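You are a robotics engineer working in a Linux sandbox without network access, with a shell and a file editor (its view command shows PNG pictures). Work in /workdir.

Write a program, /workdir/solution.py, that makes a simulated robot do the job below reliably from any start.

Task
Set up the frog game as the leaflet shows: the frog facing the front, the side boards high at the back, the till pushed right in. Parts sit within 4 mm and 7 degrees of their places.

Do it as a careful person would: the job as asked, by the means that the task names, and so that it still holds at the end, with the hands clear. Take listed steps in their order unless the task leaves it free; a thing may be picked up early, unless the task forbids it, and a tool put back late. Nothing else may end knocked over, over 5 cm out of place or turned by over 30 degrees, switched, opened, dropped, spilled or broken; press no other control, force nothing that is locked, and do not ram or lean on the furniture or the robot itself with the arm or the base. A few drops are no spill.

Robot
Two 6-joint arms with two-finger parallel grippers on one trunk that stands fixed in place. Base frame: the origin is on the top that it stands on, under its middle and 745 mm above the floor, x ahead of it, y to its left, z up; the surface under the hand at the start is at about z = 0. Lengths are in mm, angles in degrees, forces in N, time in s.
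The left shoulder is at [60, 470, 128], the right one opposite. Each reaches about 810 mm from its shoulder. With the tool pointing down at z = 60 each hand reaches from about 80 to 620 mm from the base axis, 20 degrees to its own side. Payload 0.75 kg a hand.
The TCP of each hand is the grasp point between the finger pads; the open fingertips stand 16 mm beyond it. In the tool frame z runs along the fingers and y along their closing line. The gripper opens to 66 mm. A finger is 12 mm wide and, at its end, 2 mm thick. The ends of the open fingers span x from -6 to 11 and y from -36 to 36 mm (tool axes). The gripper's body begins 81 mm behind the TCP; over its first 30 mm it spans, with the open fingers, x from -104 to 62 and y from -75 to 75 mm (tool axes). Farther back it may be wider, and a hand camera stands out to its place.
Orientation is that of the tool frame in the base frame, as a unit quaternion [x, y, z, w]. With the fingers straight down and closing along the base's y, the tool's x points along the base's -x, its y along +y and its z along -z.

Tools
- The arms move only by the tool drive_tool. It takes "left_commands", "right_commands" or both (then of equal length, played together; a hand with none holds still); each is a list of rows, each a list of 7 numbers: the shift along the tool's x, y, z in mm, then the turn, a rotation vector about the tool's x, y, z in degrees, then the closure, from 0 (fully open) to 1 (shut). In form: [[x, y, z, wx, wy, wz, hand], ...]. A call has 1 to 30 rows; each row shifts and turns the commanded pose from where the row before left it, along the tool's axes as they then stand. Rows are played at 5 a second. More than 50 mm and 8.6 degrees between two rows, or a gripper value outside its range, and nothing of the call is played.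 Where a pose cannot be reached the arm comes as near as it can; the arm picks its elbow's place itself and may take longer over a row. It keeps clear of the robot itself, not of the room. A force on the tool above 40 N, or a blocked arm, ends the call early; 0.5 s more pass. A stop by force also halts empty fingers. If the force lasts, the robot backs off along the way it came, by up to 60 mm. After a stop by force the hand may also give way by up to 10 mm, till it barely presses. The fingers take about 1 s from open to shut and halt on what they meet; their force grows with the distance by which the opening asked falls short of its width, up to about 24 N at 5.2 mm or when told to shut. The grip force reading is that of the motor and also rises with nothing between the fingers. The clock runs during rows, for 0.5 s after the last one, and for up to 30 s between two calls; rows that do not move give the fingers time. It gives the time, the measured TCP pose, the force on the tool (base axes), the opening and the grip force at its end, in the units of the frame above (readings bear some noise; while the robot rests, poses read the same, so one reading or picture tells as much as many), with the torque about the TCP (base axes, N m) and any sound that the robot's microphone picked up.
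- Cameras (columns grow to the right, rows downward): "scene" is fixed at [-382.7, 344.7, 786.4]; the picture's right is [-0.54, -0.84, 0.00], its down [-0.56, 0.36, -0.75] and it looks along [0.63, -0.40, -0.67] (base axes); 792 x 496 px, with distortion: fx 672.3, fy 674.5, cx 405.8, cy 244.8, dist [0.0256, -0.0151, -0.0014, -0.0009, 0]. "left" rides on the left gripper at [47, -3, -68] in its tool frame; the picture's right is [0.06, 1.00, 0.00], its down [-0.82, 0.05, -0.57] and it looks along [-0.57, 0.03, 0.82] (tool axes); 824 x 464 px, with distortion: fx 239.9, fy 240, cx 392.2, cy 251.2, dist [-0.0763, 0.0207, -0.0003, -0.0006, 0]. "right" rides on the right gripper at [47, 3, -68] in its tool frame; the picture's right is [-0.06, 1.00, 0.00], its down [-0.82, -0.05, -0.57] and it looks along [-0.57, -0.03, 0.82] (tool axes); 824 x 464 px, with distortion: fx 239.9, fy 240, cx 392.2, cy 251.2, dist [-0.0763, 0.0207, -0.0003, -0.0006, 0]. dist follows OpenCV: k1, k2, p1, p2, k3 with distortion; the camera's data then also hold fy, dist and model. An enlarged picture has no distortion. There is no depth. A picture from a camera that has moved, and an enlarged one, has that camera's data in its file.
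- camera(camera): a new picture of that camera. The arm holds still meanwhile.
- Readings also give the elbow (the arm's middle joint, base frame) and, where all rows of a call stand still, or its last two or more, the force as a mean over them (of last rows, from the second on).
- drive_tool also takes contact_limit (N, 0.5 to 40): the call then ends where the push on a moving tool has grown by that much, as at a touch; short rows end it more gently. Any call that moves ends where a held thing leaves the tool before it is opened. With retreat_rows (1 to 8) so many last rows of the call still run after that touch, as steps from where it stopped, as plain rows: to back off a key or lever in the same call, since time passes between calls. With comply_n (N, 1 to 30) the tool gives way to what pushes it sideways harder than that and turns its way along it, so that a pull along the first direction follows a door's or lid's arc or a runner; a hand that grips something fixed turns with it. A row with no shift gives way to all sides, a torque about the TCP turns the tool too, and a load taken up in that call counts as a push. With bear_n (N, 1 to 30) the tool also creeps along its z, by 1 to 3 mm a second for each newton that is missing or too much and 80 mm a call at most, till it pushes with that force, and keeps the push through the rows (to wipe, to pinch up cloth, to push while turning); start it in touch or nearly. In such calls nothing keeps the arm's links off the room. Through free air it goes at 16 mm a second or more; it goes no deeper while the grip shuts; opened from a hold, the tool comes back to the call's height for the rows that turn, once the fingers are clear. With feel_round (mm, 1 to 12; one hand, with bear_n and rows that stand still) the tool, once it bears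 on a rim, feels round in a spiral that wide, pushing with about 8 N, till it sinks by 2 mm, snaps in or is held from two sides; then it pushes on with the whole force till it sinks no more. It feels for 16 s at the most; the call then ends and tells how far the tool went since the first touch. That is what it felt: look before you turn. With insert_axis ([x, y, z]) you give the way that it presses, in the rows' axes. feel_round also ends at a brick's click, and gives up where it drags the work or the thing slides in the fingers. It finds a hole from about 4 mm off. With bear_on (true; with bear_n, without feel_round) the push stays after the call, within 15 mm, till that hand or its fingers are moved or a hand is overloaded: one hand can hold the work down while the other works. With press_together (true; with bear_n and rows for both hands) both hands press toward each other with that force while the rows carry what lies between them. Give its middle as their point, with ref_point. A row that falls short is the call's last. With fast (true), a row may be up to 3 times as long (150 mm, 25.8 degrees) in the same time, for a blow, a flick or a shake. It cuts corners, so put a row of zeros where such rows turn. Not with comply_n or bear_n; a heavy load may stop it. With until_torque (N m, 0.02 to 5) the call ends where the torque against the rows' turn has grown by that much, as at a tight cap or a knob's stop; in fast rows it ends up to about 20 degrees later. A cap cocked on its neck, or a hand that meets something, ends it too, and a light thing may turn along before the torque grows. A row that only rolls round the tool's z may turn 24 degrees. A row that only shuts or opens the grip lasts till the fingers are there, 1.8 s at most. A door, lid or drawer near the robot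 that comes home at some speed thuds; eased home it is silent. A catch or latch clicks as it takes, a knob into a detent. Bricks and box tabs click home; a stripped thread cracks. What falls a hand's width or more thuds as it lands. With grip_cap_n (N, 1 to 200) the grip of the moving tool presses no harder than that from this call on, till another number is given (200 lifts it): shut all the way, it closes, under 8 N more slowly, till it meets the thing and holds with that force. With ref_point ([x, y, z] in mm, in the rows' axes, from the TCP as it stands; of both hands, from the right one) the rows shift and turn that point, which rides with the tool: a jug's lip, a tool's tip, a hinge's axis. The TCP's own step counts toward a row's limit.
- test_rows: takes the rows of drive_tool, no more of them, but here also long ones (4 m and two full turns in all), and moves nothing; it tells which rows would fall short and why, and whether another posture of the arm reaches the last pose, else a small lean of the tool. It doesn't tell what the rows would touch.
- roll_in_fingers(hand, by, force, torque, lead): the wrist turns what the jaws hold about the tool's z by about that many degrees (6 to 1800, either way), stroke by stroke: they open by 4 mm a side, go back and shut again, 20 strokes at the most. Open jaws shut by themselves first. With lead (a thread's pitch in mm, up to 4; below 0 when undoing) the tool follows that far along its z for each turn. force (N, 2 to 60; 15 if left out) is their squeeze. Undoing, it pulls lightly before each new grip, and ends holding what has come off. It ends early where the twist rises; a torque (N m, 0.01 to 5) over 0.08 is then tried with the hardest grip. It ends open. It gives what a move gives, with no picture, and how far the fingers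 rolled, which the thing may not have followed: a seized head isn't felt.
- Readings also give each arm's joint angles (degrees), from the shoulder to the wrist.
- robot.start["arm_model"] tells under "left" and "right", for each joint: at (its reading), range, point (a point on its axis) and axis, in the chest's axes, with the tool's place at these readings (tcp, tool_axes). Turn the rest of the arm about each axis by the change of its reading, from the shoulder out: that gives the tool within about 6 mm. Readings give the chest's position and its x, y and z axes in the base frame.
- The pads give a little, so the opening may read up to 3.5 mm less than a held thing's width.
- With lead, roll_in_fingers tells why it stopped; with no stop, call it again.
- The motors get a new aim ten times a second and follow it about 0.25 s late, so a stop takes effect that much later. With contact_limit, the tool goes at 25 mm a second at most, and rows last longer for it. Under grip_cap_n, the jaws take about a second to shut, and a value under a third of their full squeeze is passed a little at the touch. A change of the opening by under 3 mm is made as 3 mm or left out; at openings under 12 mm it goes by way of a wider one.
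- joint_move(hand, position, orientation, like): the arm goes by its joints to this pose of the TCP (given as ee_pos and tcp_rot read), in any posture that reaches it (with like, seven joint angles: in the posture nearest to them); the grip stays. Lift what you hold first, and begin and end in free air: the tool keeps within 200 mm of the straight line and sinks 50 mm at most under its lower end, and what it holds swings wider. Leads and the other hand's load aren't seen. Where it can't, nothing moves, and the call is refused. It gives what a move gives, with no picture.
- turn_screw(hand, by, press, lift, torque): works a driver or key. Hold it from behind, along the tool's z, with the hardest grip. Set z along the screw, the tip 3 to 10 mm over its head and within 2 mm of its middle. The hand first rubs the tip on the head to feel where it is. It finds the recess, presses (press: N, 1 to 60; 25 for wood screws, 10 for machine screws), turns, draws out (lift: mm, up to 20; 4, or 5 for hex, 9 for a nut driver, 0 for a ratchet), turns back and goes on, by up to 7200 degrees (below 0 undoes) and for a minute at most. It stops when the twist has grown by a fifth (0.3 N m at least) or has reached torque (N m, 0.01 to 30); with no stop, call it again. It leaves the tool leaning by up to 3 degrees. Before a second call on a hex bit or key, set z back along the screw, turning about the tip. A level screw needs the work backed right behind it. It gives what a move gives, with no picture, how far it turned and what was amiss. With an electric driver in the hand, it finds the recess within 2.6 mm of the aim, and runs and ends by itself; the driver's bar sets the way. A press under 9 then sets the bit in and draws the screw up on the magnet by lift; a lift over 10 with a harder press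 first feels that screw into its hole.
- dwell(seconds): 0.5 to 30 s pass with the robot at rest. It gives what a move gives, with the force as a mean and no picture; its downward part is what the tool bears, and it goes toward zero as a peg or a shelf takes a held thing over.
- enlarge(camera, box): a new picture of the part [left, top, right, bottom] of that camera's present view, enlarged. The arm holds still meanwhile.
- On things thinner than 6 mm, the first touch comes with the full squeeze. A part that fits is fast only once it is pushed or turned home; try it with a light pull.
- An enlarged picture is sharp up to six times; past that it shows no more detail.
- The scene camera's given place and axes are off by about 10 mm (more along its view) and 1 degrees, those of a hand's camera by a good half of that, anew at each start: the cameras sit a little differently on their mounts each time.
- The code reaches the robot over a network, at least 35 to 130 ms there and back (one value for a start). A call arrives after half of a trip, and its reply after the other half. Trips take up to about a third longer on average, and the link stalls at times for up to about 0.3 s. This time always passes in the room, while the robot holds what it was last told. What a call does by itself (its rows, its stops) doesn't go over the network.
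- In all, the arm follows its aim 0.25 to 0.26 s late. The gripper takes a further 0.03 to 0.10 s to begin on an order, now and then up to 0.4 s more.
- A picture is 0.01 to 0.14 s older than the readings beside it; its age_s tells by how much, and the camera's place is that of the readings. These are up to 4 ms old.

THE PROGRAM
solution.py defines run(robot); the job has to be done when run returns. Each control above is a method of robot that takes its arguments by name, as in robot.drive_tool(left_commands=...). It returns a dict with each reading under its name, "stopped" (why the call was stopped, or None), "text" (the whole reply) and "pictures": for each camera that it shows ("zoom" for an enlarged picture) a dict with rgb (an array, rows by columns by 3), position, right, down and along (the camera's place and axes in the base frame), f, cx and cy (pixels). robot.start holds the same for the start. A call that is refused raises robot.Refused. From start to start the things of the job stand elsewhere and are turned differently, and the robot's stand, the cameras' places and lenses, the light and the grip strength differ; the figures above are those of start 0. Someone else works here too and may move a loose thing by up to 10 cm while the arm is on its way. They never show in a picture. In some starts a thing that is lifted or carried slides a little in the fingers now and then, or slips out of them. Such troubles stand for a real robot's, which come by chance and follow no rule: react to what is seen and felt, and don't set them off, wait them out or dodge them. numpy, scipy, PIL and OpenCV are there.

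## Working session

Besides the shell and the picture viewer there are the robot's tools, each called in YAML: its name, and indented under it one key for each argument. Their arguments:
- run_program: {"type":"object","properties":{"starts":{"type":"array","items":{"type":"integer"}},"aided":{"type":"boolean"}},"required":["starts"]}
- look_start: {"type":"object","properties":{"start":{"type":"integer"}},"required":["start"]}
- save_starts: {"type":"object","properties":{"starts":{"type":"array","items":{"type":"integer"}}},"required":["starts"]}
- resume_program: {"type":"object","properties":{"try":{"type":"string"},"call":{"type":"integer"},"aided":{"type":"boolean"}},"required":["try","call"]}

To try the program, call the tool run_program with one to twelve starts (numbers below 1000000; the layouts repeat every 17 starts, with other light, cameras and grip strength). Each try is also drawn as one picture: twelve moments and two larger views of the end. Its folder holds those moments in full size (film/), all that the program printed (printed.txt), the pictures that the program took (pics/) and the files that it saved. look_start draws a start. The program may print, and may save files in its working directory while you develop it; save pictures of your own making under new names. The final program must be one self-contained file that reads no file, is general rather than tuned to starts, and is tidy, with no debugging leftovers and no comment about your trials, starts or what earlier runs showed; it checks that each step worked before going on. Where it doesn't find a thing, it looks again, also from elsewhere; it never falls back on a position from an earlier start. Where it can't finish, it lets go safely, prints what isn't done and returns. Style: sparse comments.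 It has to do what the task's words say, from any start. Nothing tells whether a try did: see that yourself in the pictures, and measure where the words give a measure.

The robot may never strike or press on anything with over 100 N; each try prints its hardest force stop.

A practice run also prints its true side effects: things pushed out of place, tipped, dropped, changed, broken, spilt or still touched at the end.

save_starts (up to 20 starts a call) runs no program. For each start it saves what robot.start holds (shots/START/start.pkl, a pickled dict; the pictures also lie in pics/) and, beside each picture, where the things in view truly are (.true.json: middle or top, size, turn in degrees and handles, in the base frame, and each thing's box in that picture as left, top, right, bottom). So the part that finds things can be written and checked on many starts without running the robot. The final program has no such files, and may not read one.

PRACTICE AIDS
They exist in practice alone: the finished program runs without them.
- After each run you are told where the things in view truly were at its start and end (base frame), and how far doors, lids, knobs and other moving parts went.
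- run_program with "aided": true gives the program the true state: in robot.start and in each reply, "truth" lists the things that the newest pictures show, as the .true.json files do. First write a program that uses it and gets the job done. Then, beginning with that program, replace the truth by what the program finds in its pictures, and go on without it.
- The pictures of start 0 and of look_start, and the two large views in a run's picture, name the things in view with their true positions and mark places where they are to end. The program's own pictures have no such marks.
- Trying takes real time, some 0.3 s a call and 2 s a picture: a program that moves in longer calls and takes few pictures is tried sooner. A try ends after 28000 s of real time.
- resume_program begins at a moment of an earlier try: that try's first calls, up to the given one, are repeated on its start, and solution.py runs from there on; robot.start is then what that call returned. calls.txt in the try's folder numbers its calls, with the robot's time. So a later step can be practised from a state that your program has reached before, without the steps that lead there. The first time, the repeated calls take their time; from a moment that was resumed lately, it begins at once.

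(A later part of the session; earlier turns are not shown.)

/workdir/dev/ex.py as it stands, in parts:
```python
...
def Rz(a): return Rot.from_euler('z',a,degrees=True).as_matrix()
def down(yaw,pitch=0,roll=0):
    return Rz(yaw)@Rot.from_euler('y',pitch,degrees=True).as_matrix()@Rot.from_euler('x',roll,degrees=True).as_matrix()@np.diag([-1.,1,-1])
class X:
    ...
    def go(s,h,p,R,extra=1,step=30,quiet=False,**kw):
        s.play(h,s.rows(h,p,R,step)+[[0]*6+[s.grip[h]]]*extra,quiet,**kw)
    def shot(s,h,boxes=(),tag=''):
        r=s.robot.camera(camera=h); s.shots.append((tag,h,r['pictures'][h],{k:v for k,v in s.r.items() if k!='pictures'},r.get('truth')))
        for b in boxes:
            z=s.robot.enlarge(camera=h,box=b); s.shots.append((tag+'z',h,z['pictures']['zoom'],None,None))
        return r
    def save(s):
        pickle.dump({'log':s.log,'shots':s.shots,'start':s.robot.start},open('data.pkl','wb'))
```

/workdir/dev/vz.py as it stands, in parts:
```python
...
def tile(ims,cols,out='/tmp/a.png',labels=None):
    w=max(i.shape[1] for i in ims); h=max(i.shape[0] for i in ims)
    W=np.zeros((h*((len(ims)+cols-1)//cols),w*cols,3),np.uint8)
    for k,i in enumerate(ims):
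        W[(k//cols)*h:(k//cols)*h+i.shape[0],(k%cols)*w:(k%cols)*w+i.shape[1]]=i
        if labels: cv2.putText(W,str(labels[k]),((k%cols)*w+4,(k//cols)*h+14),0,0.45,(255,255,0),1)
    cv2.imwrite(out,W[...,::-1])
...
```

View /tmp/a.png

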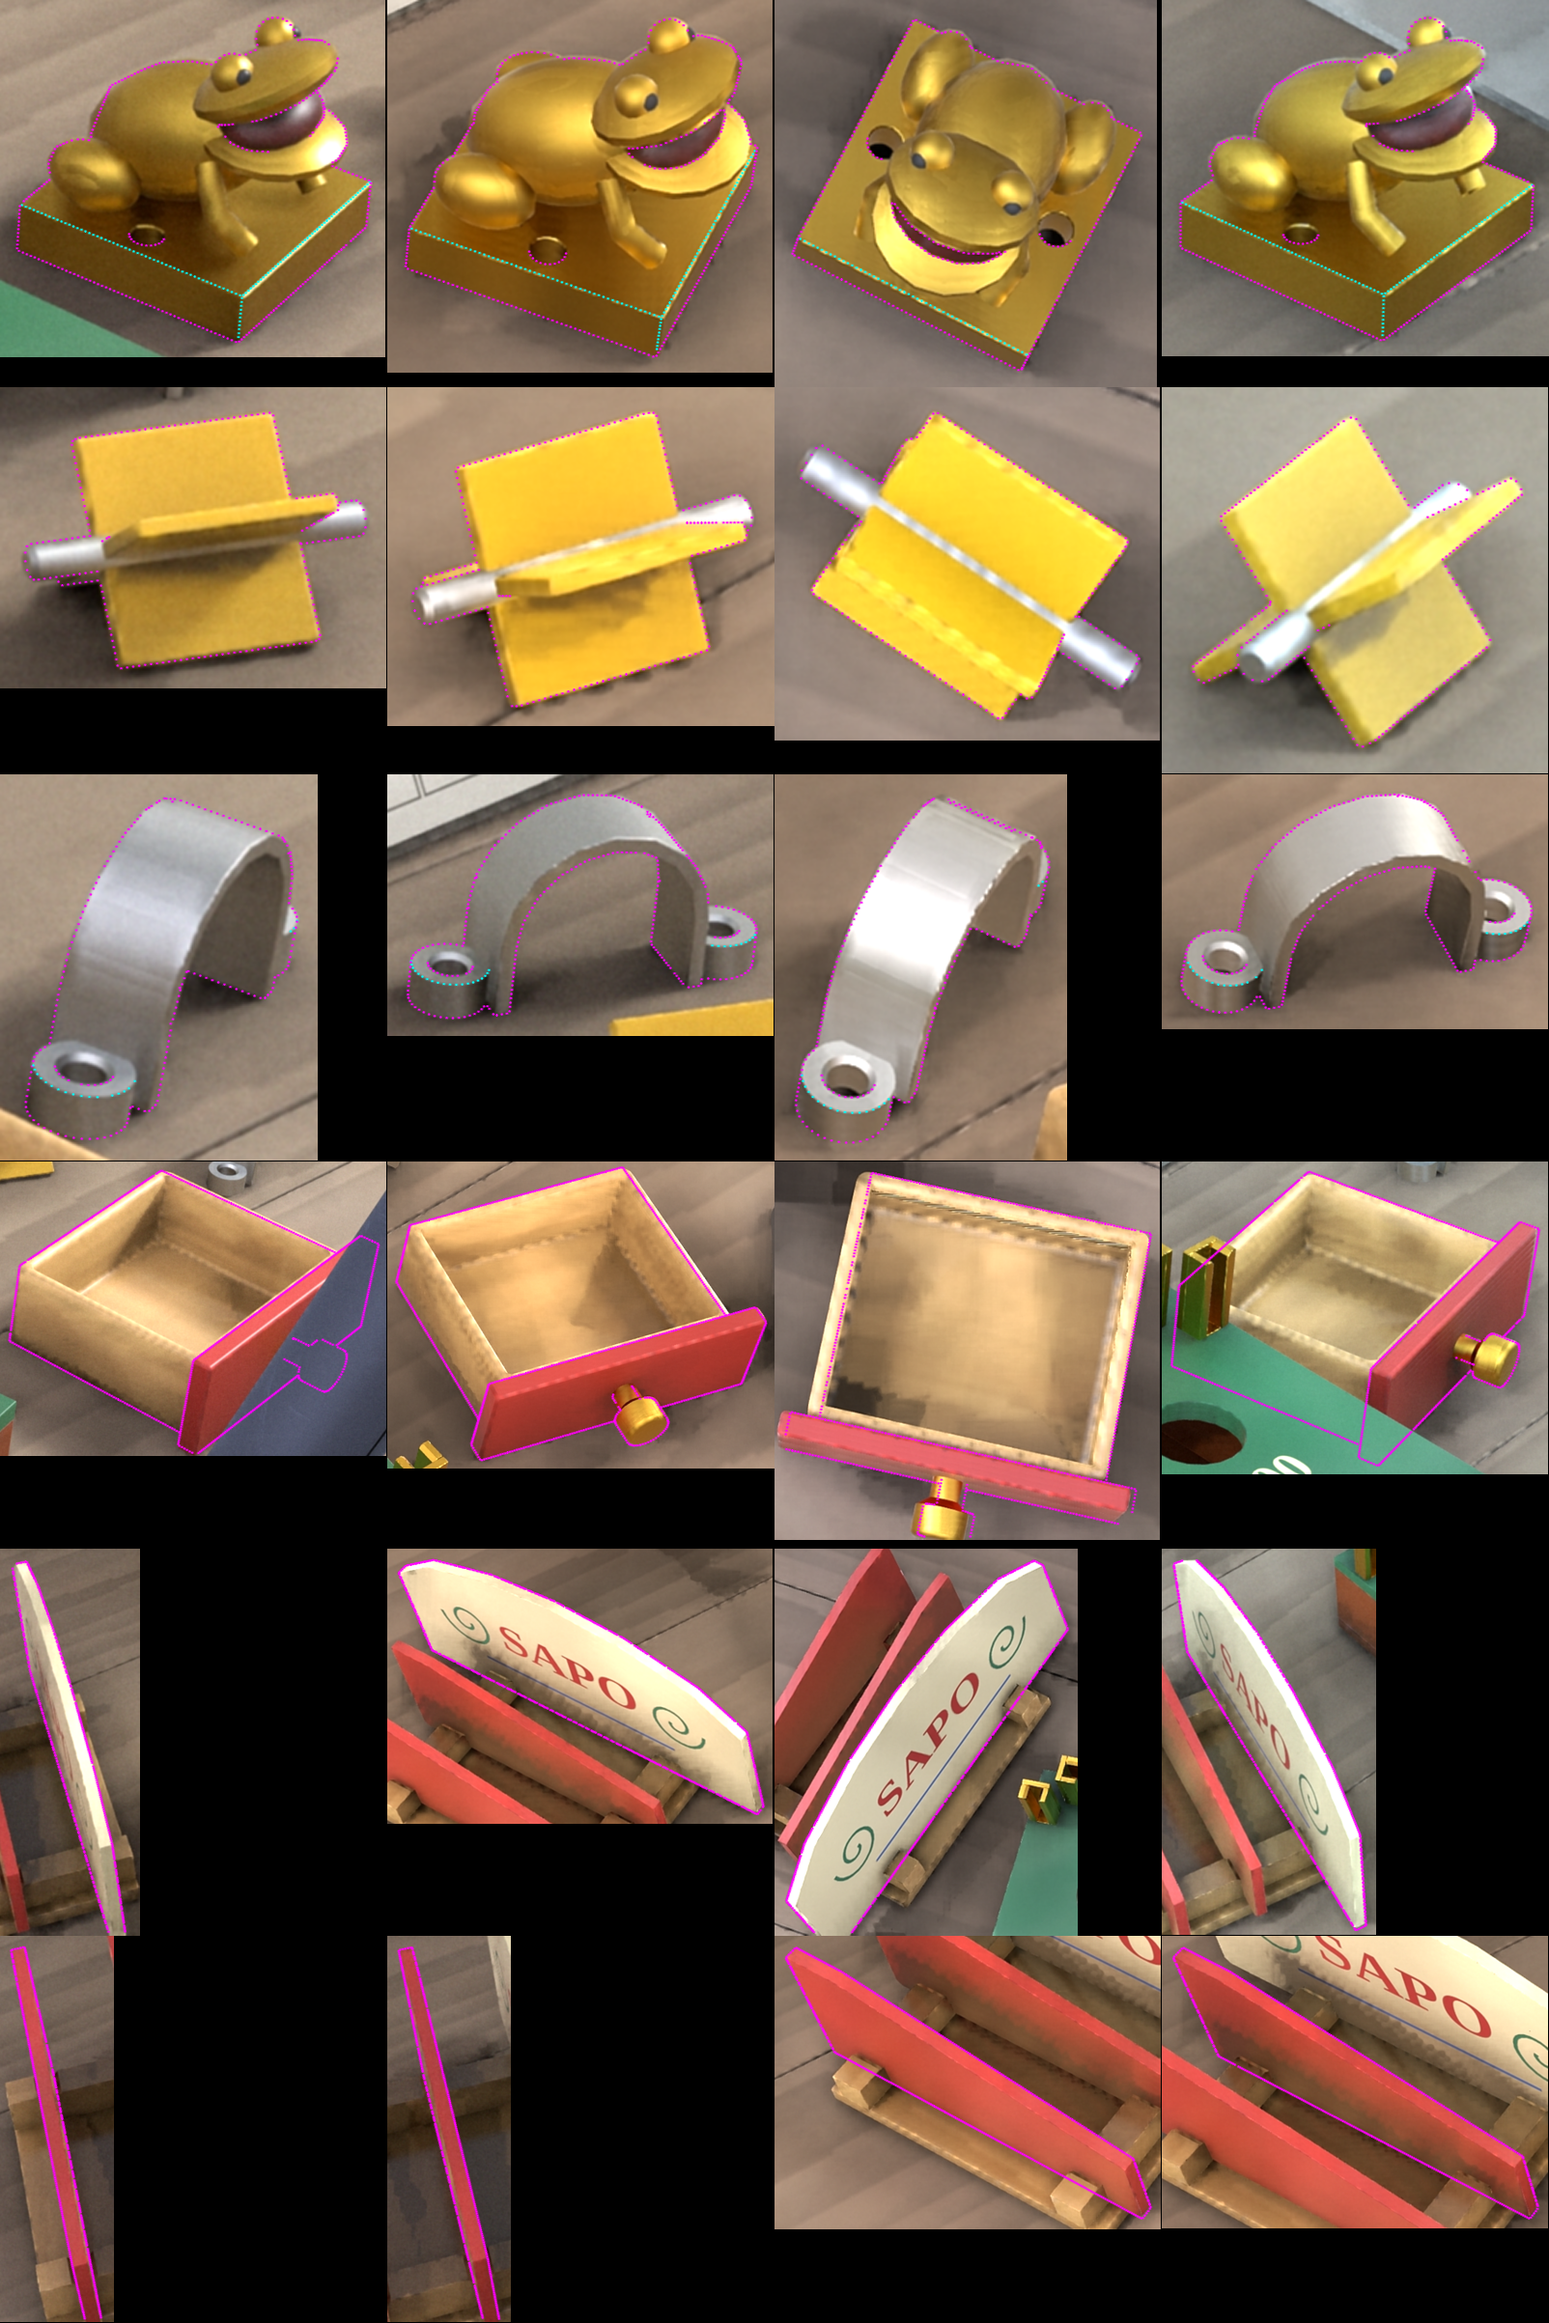

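```bash
cd /workdir
cat > solution.py <<'E'
import sys; sys.path.insert(0,'/workdir/dev')
from ex import *
def run(robot):
    x=X(robot)
    T={t['name']:t for t in robot.start['truth']}
    c=T['frog game cabinet']; Rc=Rz(c['yaw']); pc=np.array([*c['centre'][:2],0]); yw=c['yaw']+90
    W=lambda *p: pc+Rc@np.array(p,float)
    park={'left':[330,380,260],'right':[300,-380,260]}
    x.go('left',park['left'],down(0),quiet=True)
    rng=np.random.default_rng(1)
    for h,s in (('right',1),('left',-1)):
        x.go(h,W(0,-20,200),down(yw,15),quiet=True)
        for g in (0,0.3,0.6,1,0):
            x.grip[h]=g; x.go(h,*x.cmd[h],extra=5,quiet=True); x.shot(h,tag='grip')
        for P,yaw,pitch in [((0,0,150),0,20),((0,-50,140),0,0),((90*s,-50,140),0,10),((-90*s,-50,140),0,10),((0,60,150),0,20),((0,60,150),45*s,10),((0,60,170),90*s,10),((0,-40,150),90*s,10),((120*s,0,170),60*s,0),((200*s,0,170),60*s,0),((200*s,120,170),80*s,0),((100*s,60,170),0,20),((0,60,170),-45*s,10),((0,80,170),-90*s,10),((0,0,250),0,25)]:
            x.go(h,W(*P),down(yw+yaw,pitch),quiet=True); x.shot(h,tag='kin')
        x.go(h,W(0,0,150),down(yw,10),quiet=True)
        p,R=x.cmd[h]
        for k in range(14):
            x.go(h,p+rng.normal(0,5,3),R@Rz(rng.normal(0,3)),quiet=True); x.shot(h,tag='micro')
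        x.go(h,park[h],down(0),quiet=True)
    x.save()
E
```

```text
(no output)
```

run_program:
  starts: [1,8]
  aided: true

```text
start 1: the program ran to its end; ended at 125 s after 143 calls; force stops 0; side effects: none; picture: runs/006_start1/film.png
truly, at the start (base frame, mm): frog game cabinet middle [233.0, 6.0, 48.0], turned -76.0 degrees; arched back board middle [345.0, 224.0, 66.0], turned -14.0 degrees; sloping side board middle [365.0, 306.0, 46.0], turned -14.0 degrees; little bridge middle [271.0, -423.0, 19.0], turned -75.0 degrees; sloping side board middle [355.0, 265.0, 46.0], turned -14.0 degrees; little bridge middle [394.0, -361.0, 19.0], turned -111.0 degrees; brass frog middle [334.0, -228.0, 29.0], turned -73.0 degrees; paddle wheel middle [330.0, -331.0, 15.0], turned -22.0 degrees; token till middle [192.0, -299.0, 21.0], turned -82.0 degrees; board rest middle [355.0, 265.0, 12.0], turned -104.0 degrees; game leaflet middle [547.0, -436.0, 133.0], turned -89.0 degrees; brass polish tin middle [565.0, 470.0, 55.0], turned -80.0 degrees
truly, at the end (base frame, mm): frog game cabinet middle [233.0, 6.0, 48.0], turned -76.0 degrees; arched back board middle [345.0, 224.0, 66.0], turned -14.0 degrees; sloping side board middle [365.0, 306.0, 46.0], turned -14.0 degrees; little bridge middle [271.0, -423.0, 19.0], turned -75.0 degrees; sloping side board middle [355.0, 265.0, 46.0], turned -14.0 degrees; little bridge middle [394.0, -361.0, 19.0], turned -111.0 degrees; brass frog middle [334.0, -228.0, 29.0], turned -73.0 degrees; paddle wheel middle [330.0, -331.0, 15.0], turned -22.0 degrees; token till middle [192.0, -299.0, 21.0], turned -82.0 degrees; board rest middle [355.0, 265.0, 12.0], turned -104.0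 degrees

start 8: the program ran to its end; ended at 137 s after 143 calls; force stops 0; side effects: none; picture: runs/006_start8/film.png
truly, at the start (base frame, mm): frog game cabinet middle [186.0, -78.0, 48.0], turned -92.0 degrees; arched back board middle [229.0, 171.0, 66.0], turned -14.0 degrees; sloping side board middle [248.0, 252.0, 46.0], turned -14.0 degrees; little bridge middle [115.0, -328.0, 19.0], turned -73.0 degrees; sloping side board middle [239.0, 212.0, 46.0], turned -14.0 degrees; little bridge middle [326.0, -455.0, 19.0], turned -90.0 degrees; brass frog middle [421.0, -231.0, 29.0], turned -83.0 degrees; paddle wheel middle [267.0, -502.0, 15.0], turned 5.0 degrees; token till middle [262.0, -310.0, 21.0], turned -80.0 degrees; board rest middle [239.0, 212.0, 12.0], turned -104.0 degrees; game leaflet middle [495.0, -502.0, 133.0], turned -90.0 degrees; brass polish tin middle [515.0, 420.0, 55.0], turned -80.0 degrees
truly, at the end (base frame, mm): frog game cabinet middle [186.0, -78.0, 48.0], turned -92.0 degrees; arched back board middle [229.0, 171.0, 66.0], turned -14.0 degrees; sloping side board middle [248.0, 252.0, 46.0], turned -14.0 degrees; little bridge middle [115.0, -328.0, 19.0], turned -73.0 degrees; sloping side board middle [239.0, 212.0, 46.0], turned -14.0 degrees; little bridge middle [326.0, -455.0, 19.0], turned -90.0 degrees; brass frog middle [421.0, -231.0, 29.0], turned -83.0 degrees; paddle wheel middle [267.0, -502.0, 15.0], turned 5.0 degrees; token till middle [262.0, -310.0, 21.0], turned -80.0 degrees; brass polish tin middle [515.0, 420.0, 55.0], turned -80.0 degrees; game leaflet middle [495.0, -502.0, 133.0], turned -90.0 degrees; board rest middle [239.0, 212.0, 12.0], turned -104.0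 degrees
```

```bash
cd /workdir; cat > /tmp/t.py <<'E'
import sys; sys.path.insert(0,'/workdir/dev')
from vz import *
d=pickle.load(open('/workdir/runs/006_start1/data.pkl','rb'))['shots']
ims=[]
for i in (0,3):
    print(d[i][3]['right_width'])
    im=(255*(d[i][2]['rgb']/255.)**0.55).astype(np.uint8)[190:,380:]
    im=cv2.resize(im,None,fx=3,fy=3,interpolation=cv2.INTER_CUBIC)
    for x in range(400,824,50): cv2.line(im,((x-380)*3+1,0),((x-380)*3+1,900),(255,255,0),1); cv2.putText(im,str(x),((x-380)*3+3,12),0,0.45,(255,0,0),1)
    for y in range(200,464,50): cv2.line(im,(0,(y-190)*3+1),(1400,(y-190)*3+1),(255,255,0),1); cv2.putText(im,str(y),(0,(y-190)*3),0,0.45,(255,0,0),1)
    ims.append(im)
print([x[3]['right_width'] for x in d[:5]])
tile(ims,1)
E
python3 /tmp/t.py
```

```text
66.0
0.0
[66.0, 45.9, 26.1, 0.0, 66.0]
```

View /tmp/a.png

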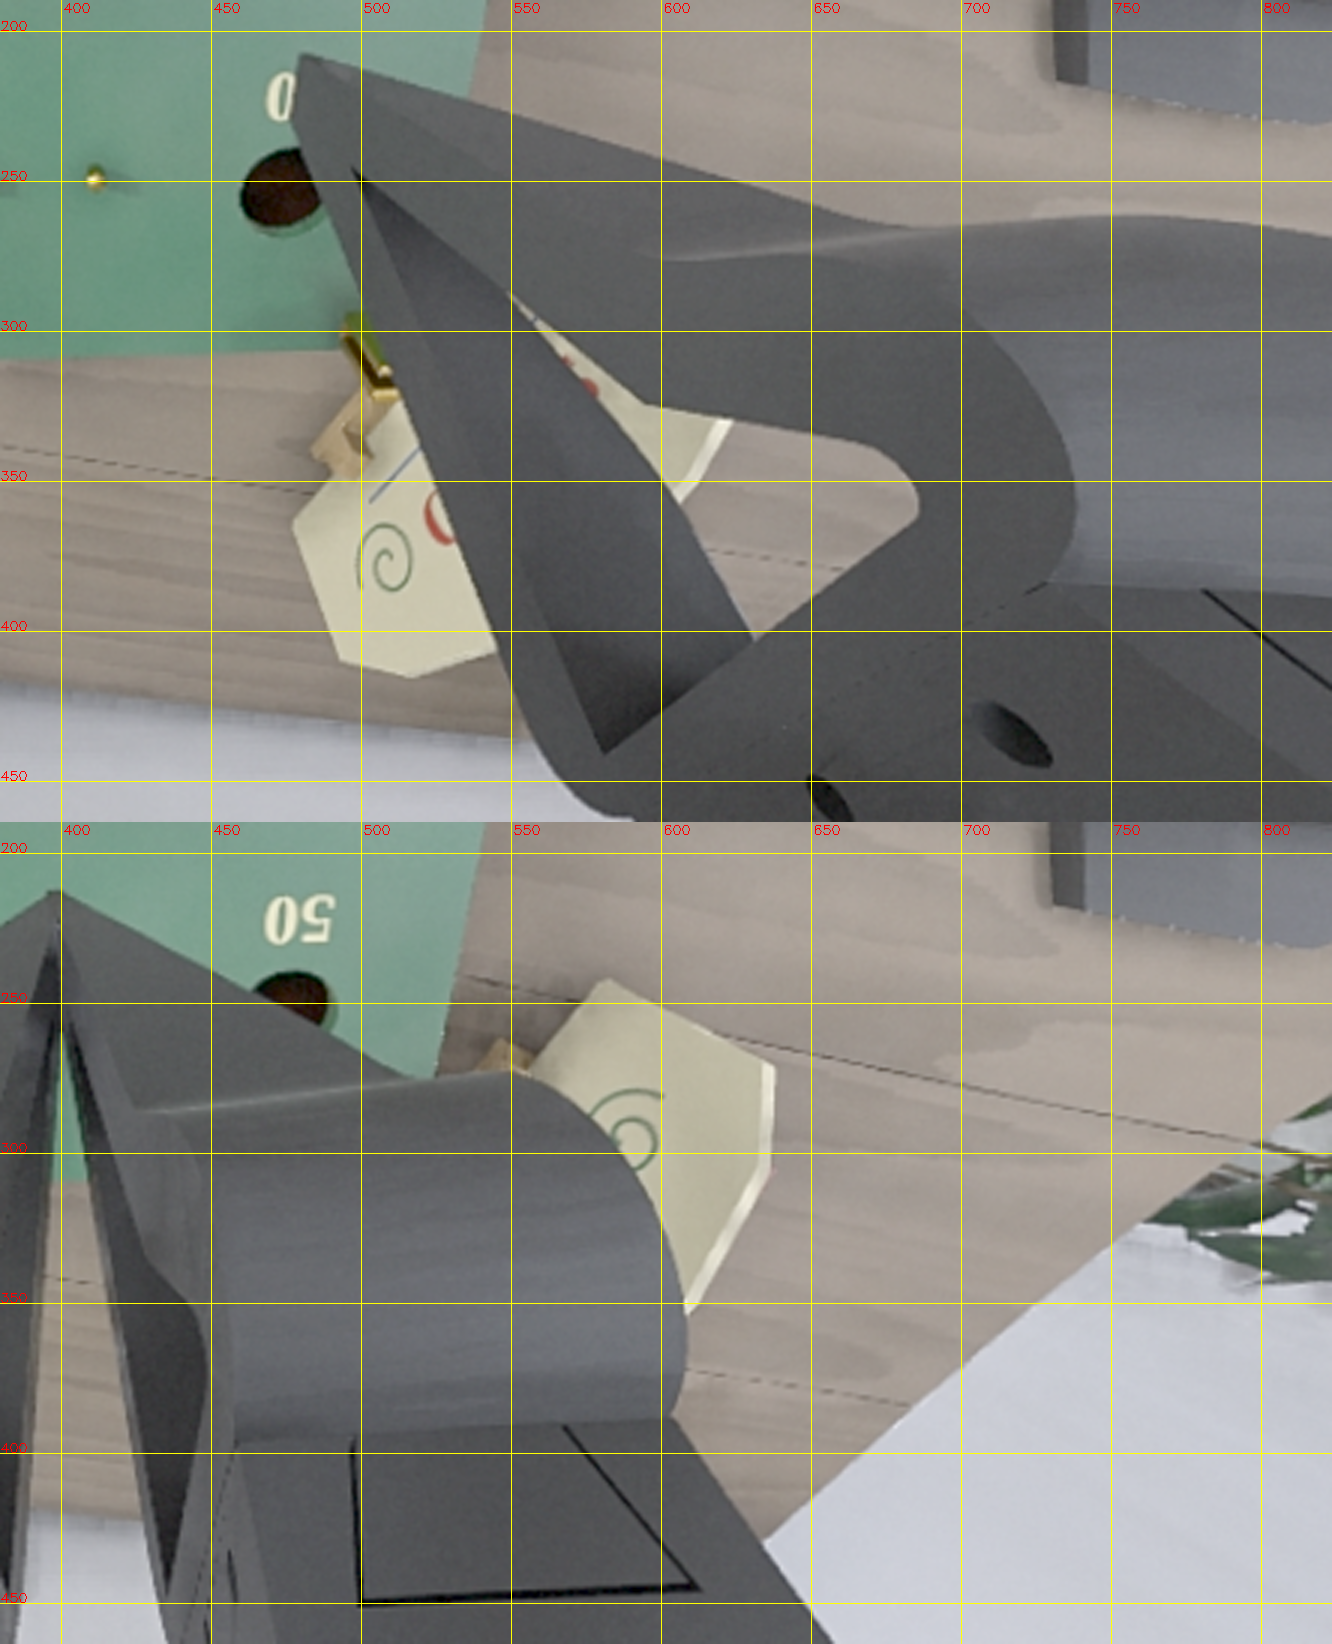

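```bash
cd /workdir; ls; cat build.sh; wc -l src/* dev/*.py; cat src/a_base.py src/b_solid.py
```

```text
build.sh
dev
pics
runs
shots
solution.py
src
start0
tools
#!/bin/bash
cd /workdir; cat src/[a-z]_*.py > dev/fg.py
   69 src/a_base.py
   78 src/b_solid.py
   39 src/c_models.py
  170 src/d_vision.py
   40 dev/ex.py
  356 dev/fg.py
  115 dev/geo.py
   32 dev/vz.py
  899 total
"""Sets up the frog game: frog, paddle wheel, bridges, back board, side boards, till.

Every part has a small solid model. Its edges are fitted to the hand cameras' pictures, both to
find the part and to steer it, in the fingers, onto its place on the cabinet.
"""
import cv2
import numpy as np
from scipy.spatial import ConvexHull
from scipy.spatial.transform import Rotation


# ---------------------------------------------------------------- poses (4 x 4, mm and degrees)

def pose(p=(0, 0, 0), R=None):
    T = np.eye(4)
    T[:3, 3] = p
    if R is not None:
        T[:3, :3] = R
    return T


def shift(x=0.0, y=0.0, z=0.0):
    return pose((x, y, z))


def turn(x=0.0, y=0.0, z=0.0):
    return pose(R=Rotation.from_rotvec([x, y, z], degrees=True).as_matrix())


def to_pose(v):
    return shift(*v[:3]) @ turn(*v[3:])


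def to_vec(T):
    return np.r_[T[:3, 3], Rotation.from_matrix(T[:3, :3]).as_rotvec(degrees=True)]


def inv(T):
    return pose(-T[:3, :3].T @ T[:3, 3], T[:3, :3].T)


def apply(T, P):
    return np.asarray(P, float) @ T[:3, :3].T + T[:3, 3]


def norm(v):
    return np.linalg.norm(v, axis=-1)


def unit(v):
    return v / np.maximum(norm(v), 1e-9)[..., None]


def wrap(angle):
    return (angle + 180) % 360 - 180


def yaw_of(T):
    return np.degrees(np.arctan2(T[1, 0] - T[0, 1], T[0, 0] + T[1, 1]))


def tilt_of(T):
    return np.degrees(np.arccos(np.clip(T[2, 2], -1, 1)))


def flat(x, y, yaw, z=0.0):
    return shift(x, y, z) @ turn(z=yaw)


# ---------------------------------------------------------------- solid models

class Solid:
    """A convex piece of one colour, with points along its edges. Unseen pieces only hide others."""

    def __init__(self, points, colour, seen=True, creases=False, step=1.0):
        points = np.asarray(points, float)
        hull = ConvexHull(points)
        eq = hull.equations
        self.points, self.colour = points[hull.vertices], colour
        self.planes = eq[np.unique(np.round(eq, 4) + 0.0, axis=0, return_index=True)[1]]
        rows = []
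        for i, (corners, others) in enumerate(zip(hull.simplices, hull.neighbors) if seen else ()):
            for k, j in enumerate(others):
                bend = eq[i, :3] @ eq[j, :3]
                if j < i or bend > 0.9999:
                    continue
                a, b = points[np.delete(corners, k)]
                n = max(1, int(norm(b - a) / step))
                along = a + (b - a) * ((np.arange(n) + 0.5) / n)[:, None]
                rest = np.r_[unit(b - a), eq[i, :3], eq[j, :3], creases and bend < 0.6]
                rows.append(np.c_[along, np.tile(rest, (n, 1))])
        self.edges = np.vstack(rows) if rows else np.zeros((0, 13))


class Model:
    """Solids, and the rims of upright round holes in them: (x, y, radius, top, colour)."""

    def __init__(self, solids, holes=()):
        self.solids = solids
        self.planes = np.vstack([s.planes for s in solids])
        self.starts = np.cumsum([0] + [len(s.planes) for s in solids[:-1]])
        self.points = np.vstack([s.points for s in solids])
        edges = [s.edges for s in solids]
        colours = [np.full(len(s.edges), s.colour) for s in solids]
        for x, y, r, top, colour in holes:
            a = np.linspace(0, 2 * np.pi, max(24, int(6 * r)), endpoint=False)
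            c, s, o = np.cos(a), np.sin(a), np.zeros(len(a))
            edges.append(np.c_[x + r * c, y + r * s, o + top, -s, c, o, o, o, o + 1, -c, -s, o, o])
            colours.append(np.full(len(a), colour))
        self.edges, self.colours = np.vstack(edges), np.concatenate(colours)
        self.rims = np.arange(len(self.edges)) >= sum(len(s.edges) for s in solids)
        self.solid_colours = np.array([s.colour for s in solids])

    def cast(self, origin, rays):
        """How far along each ray the model begins (inf: missed), and the colour there."""
        slope = (rays @ self.planes[:, :3].T).astype(np.float32)
        gap = (self.planes[:, :3] @ origin + self.planes[:, 3]).astype(np.float32)
        slope[slope == 0] = 1e-9
        t = -gap / slope
        enter = np.maximum.reduceat(np.where(slope < 0, t, -np.inf), self.starts, axis=1)
        leave = np.minimum.reduceat(np.where(slope > 0, t, np.inf), self.starts, axis=1)
        enter[(enter >= leave) | (enter <= 0)] = np.inf
        return enter.min(1), self.solid_colours[enter.argmin(1)]


def box(xs, ys, zs):
    return np.array([(x, y, z) for x in xs for y in ys for z in zs], float)


def slab(outline, axis, span):
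    """A flat outline drawn out along an axis."""
    return np.vstack([np.insert(np.array(outline, float), axis, s, axis=1) for s in span])


def lathe(centre, axis, profile, n=12):
    """Rings (place along the axis, radius) round an axis through centre."""
    a = (np.arange(n) + 0.5) * 2 * np.pi / n
    ring = np.c_[np.cos(a), np.sin(a)]
    return np.vstack([slab(np.array(centre) + r * ring, axis, [s]) for s, r in profile])


def egg(centre, radii, lean=0.0):
    lat = np.radians(np.linspace(-78, 78, 7))
    ball = lathe((0, 0), 2, zip(np.sin(lat), np.cos(lat)), 14)
    return apply(shift(*centre) @ turn(x=lean), ball * radii)
```

```bash
cd /workdir; cat src/c_models.py src/d_vision.py
```

```text
# ---------------------------------------------------------------- the game's parts

GREEN, BRASS, STEEL, RED, CREAM, WOOD, BROWN, BLACK = range(8)


def ramp(x, lo, hi):
    return np.clip((x - lo) / (hi - lo), 0, 1)


def likeness(rgb, colour):
    """How well white-balanced pixels suit a colour, or one colour for each row, from 0 to 1."""
    if np.ndim(colour):
        out = np.zeros(rgb.shape[:-1], np.float32)
        for c in np.unique(colour):
            out[colour == c] = likeness(rgb[colour == c], c)
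        return out
    R, G, B = np.moveaxis(np.log(rgb + 8), -1, 0)
    r, b = R - G, B - G
    if colour == GREEN:
        return ramp(r, 0.0, -0.12) * ramp(b, -0.6, -0.45)
    if colour == BRASS:
        return ramp(b, -0.3, -0.5) * ramp(r, 0.6, 0.45)
    if colour == BLACK:
        return ramp(G, 4.5, 4.2) * ramp(np.abs(r), 0.25, 0.12)
    return np.ones_like(r)


TOP = 56.0
HOLES = [(-85, 45), (85, 45), (-85, -60), (0, -60), (85, -60)]
PINS = [(-20, 35), (20, 35), (-114, -60), (-56, -60), (56, -60), (114, -60)]


def cabinet_model(TH=8, HR=16, HX=85, HY=45, HF=-60):
    solids = [Solid(box((-140, 140), (-110, 110), (TOP - TH, TOP)), GREEN)]
    for x, y in PINS:
        solids.append(Solid(lathe((x, y), 2, [(TOP, 3), (TOP + 8, 3), (TOP + 10, 1.5)], 8), BRASS, seen=False))
    return Model(solids, [(x, y, HR, TOP, GREEN) for x, y in [(-HX, HY), (HX, HY), (-HX, HF), (0, HF), (HX, HF)]])


# ---------------------------------------------------------------- fitting models to pictures

class Frame:
    """A pose to be estimated. It is believed to within sigma, along and about its own axes."""

    def __init__(self, T, sigma=None):
        self.T, self.prior = T.copy(), T.copy()
        self.sigma = None if sigma is None else np.repeat(sigma, 6 // len(sigma)).astype(float)


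def chained(frames):
    T = np.eye(4)
    for f in frames:
        T = T @ f.T
    return T


def camera_pose(picture):
    u, _, vt = np.linalg.svd(np.c_[picture["right"], picture["down"], picture["along"]])
    return pose(picture["position"], u @ vt)


class View:
    """A picture, the chain of frames that leads to its camera, and the things in it."""

    def __init__(self, picture, chain, gains=(1, 1, 1)):
        self.rgb = cv2.GaussianBlur(picture["rgb"].astype(np.float32), (0, 0), 0.6) * np.float32(gains)
        self.f = np.array([picture["f"], picture.get("fy", picture["f"])])
        self.c = np.array([picture["cx"], picture["cy"]])
        self.dist = np.array(picture.get("dist", np.zeros(5)), float)
        self.size = np.array(self.rgb.shape[1::-1])
        self.chain, self.things = chain, []

    def add(self, model, chain, fitted=True):
        self.things.append((model, chain, fitted))
        return self

    def relative(self, chain):
        return inv(chained(self.chain)) @ chained(chain)

    def project(self, P):
        xy = P[:, :2] / np.maximum(P[:, 2:], 1.0)
        x, y = xy.T
        k1, k2, p1, p2, k3 = self.dist
        r2 = x * x + y * y
        q = np.minimum(r2, 6.0)
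        xy = xy * (1 + q * (k1 + q * (k2 + q * k3)))[:, None]
        xy += np.c_[2 * p1 * x * y + p2 * (q + 2 * x * x), p1 * (q + 2 * y * y) + 2 * p2 * x * y]
        return xy * self.f + self.c

    def rays(self, uv):
        uv = np.asarray(uv, float).reshape(-1, 2)
        P = np.c_[(uv - self.c) / self.f, np.ones(len(uv))]
        for _ in range(8 if self.dist.any() else 0):
            P[:, :2] += (uv - self.project(P)) / self.f
        return P

    def inside(self, uv, margin=3):
        return ((uv > margin) & (uv < self.size - 1 - margin)).all(1)

    def cast(self, rays):
        """Depth, colour and index of the nearest modelled thing along each ray."""
        depth = np.full(len(rays), np.inf)
        colour, index = np.full(len(rays), -1), np.full(len(rays), -1)
        for k, (model, chain, _) in enumerate(self.things):
            T = inv(self.relative(chain))
            t, c = model.cast(T[:3, 3], rays @ T[:3, :3].T)
            near = t < depth
            depth[near], colour[near], index[near] = t[near], c[near], k
        return depth, colour, index

    def outline(self, model, chain, most=400):
        """The model's visible edge points: place, outward normal in the picture, colour, crease."""
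        T = self.relative(chain)
        E = model.edges
        sight = inv(T)[:3, 3] - E[:, :3]
        a, b = (E[:, 6:9] * sight).sum(1) > 0, (E[:, 9:12] * sight).sum(1) > 0
        crease = a & b & (E[:, 12] > 0)
        P = apply(T, E[:, :3])
        uv = self.project(P)
        k = np.flatnonzero(((a != b) | crease) & (P[:, 2] > 15) & self.inside(uv))
        cell = 2.0
        while True:
            k = k[np.unique((uv[k] // cell) @ [1, 4096], return_index=True)[1]]
            if len(k) <= 1.5 * most:
                break
            cell *= 1.5
        E, P, uv, crease, colour = E[k], P[k], uv[k], crease[k], model.colours[k]
        along = self.project(P + 0.1 * E[:, 3:6] @ T[:3, :3].T) - uv
        normal = unit(along[:, ::-1] * [1, -1])
        out = self.project(P + 0.1 * (E[:, 6:9] + E[:, 9:12]) @ T[:3, :3].T) - uv
        normal *= np.where((out * normal).sum(1) < 0, -1, 1)[:, None]
        keep = norm(along) > 0.03 * self.f[0] / P[:, 2]
        keep &= self.cast(P / P[:, 2:])[0] > P[:, 2] - 0.5
        depth, beyond, _ = self.cast(self.rays(uv + 1.5 * normal))
        rim = model.rims[k]
        keep &= crease | rim | ((depth > P[:, 2] - 0.5) & (beyond != colour))
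        return E[keep, :3], normal[keep], colour[keep], crease[keep]

    def match(self, model, chain, reach, most=400):
        """Looks along each edge point's normal for the edge in the picture."""
        P, normal, colour, crease = self.outline(model, chain, most)
        if len(P) == 0:
            return P, normal, np.zeros((0, 2)), np.zeros(0)
        uv = self.project(apply(self.relative(chain), P))
        offsets = np.arange(-np.ceil(reach) - 4, np.ceil(reach) + 5)
        at = (uv[:, None] + offsets[:, None] * normal[:, None]).astype(np.float32)
        side = (normal[:, None, ::-1] * [1, -1]).astype(np.float32)
        strip = sum(cv2.remap(self.rgb, at + s * side, None, cv2.INTER_LINEAR,
                              borderMode=cv2.BORDER_REPLICATE) for s in (-1, 0, 1)) / 3
        inner, outer = strip[:, 1:-5], strip[:, 5:-1]
        slope = norm(strip[:, 4:-2] - strip[:, 2:-4])
        contrast = slope / (np.maximum(norm(inner), norm(outer)) + 20)
        own, other = likeness(inner, colour), likeness(outer, colour)
        agrees = np.where(crease[:, None], np.minimum(own, other), own * (1 - 0.8 * other))
        offsets = offsets[3:-3]
        quality = np.minimum(contrast / 0.1, 1) * agrees
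        peak = (slope[:, 1:-1] >= slope[:, :-2]) & (slope[:, 1:-1] > slope[:, 2:])
        score = quality[:, 1:-1] * peak * np.exp(-0.7 * (offsets[1:-1] / reach) ** 2)
        i, j = np.arange(len(P)), score.argmax(1) + 1
        lo, mid, hi = slope[i, j - 1], slope[i, j], slope[i, j + 1]
        found = offsets[j] + np.clip(0.5 * (hi - lo) / np.maximum(2 * mid - lo - hi, 1e-6), -0.5, 0.5)
        weight = quality[i, j] * (score[i, j - 1] > 0.08)
        return P, normal, uv + found[:, None] * normal, weight


def fit(views, reaches=(12, 6, 3, 2), most=400):
    """Moves all free frames till the models' edges lie on those in the pictures.

    Returns, by model, the share of its visible edge points that were met, and their number.
    """
    frames = []
    for v in views:
        for f in v.chain + [f for _, chain, fitted in v.things if fitted for f in chain]:
            if f.sigma is not None and f not in frames:
                frames.append(f)
    slot = {f: slice(6 * k, 6 * k + 6) for k, f in enumerate(frames)}
    for reach in reaches:
        matches = [(v, model, chain, *v.match(model, chain, reach, most))
                   for v in views for model, chain, fitted in v.things if fitted]
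        for width in (0.6 * reach, 0.4 * reach, 0.25 * reach, 0.25 * reach):
            H, g = np.zeros((6 * len(frames),) * 2), np.zeros(6 * len(frames))
            met = {}
            for v, model, chain, P, normal, target, weight in matches:
                Q = apply(v.relative(chain), P)
                uv = v.project(Q)
                miss = ((target - uv) * normal).sum(1)
                met.setdefault(model, []).extend((np.abs(miss) < 1.2) & (weight > 0.15))
                grad = np.stack([((v.project(Q + d) - uv) * normal).sum(1) for d in np.eye(3) * 0.01], 1) * 100
                J = np.zeros((len(P), len(g)))
                for sign, links in ((1, chain), (-1, v.chain)):
                    for k, f in enumerate(links):
                        if f in slot:
                            T = inv(v.relative(links[:k + 1]))
                            d = grad @ T[:3, :3].T
                            J[:, slot[f]] += sign * np.c_[d, np.radians(np.cross(apply(T, Q), d))]
                w = weight / (1 + (miss / (width + 0.3)) ** 2) ** 2 / (1 + 0.5 * width) ** 2
                H += J.T @ (J * w[:, None])
                g += J.T @ (miss * w)
            for f in frames:
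                H[slot[f], slot[f]] += np.diag(f.sigma ** -2)
                g[slot[f]] += to_vec(inv(f.T) @ f.prior) / f.sigma ** 2
            step = np.linalg.solve(H, g) if frames else g
            for f in frames:
                f.T = f.T @ to_pose(step[slot[f]])
    for f in frames:
        f.spread = np.sqrt(np.diag(np.linalg.inv(H))[slot[f]])
    return {model: (np.mean(m) if m else 0.0, len(m)) for model, m in met.items()}
```

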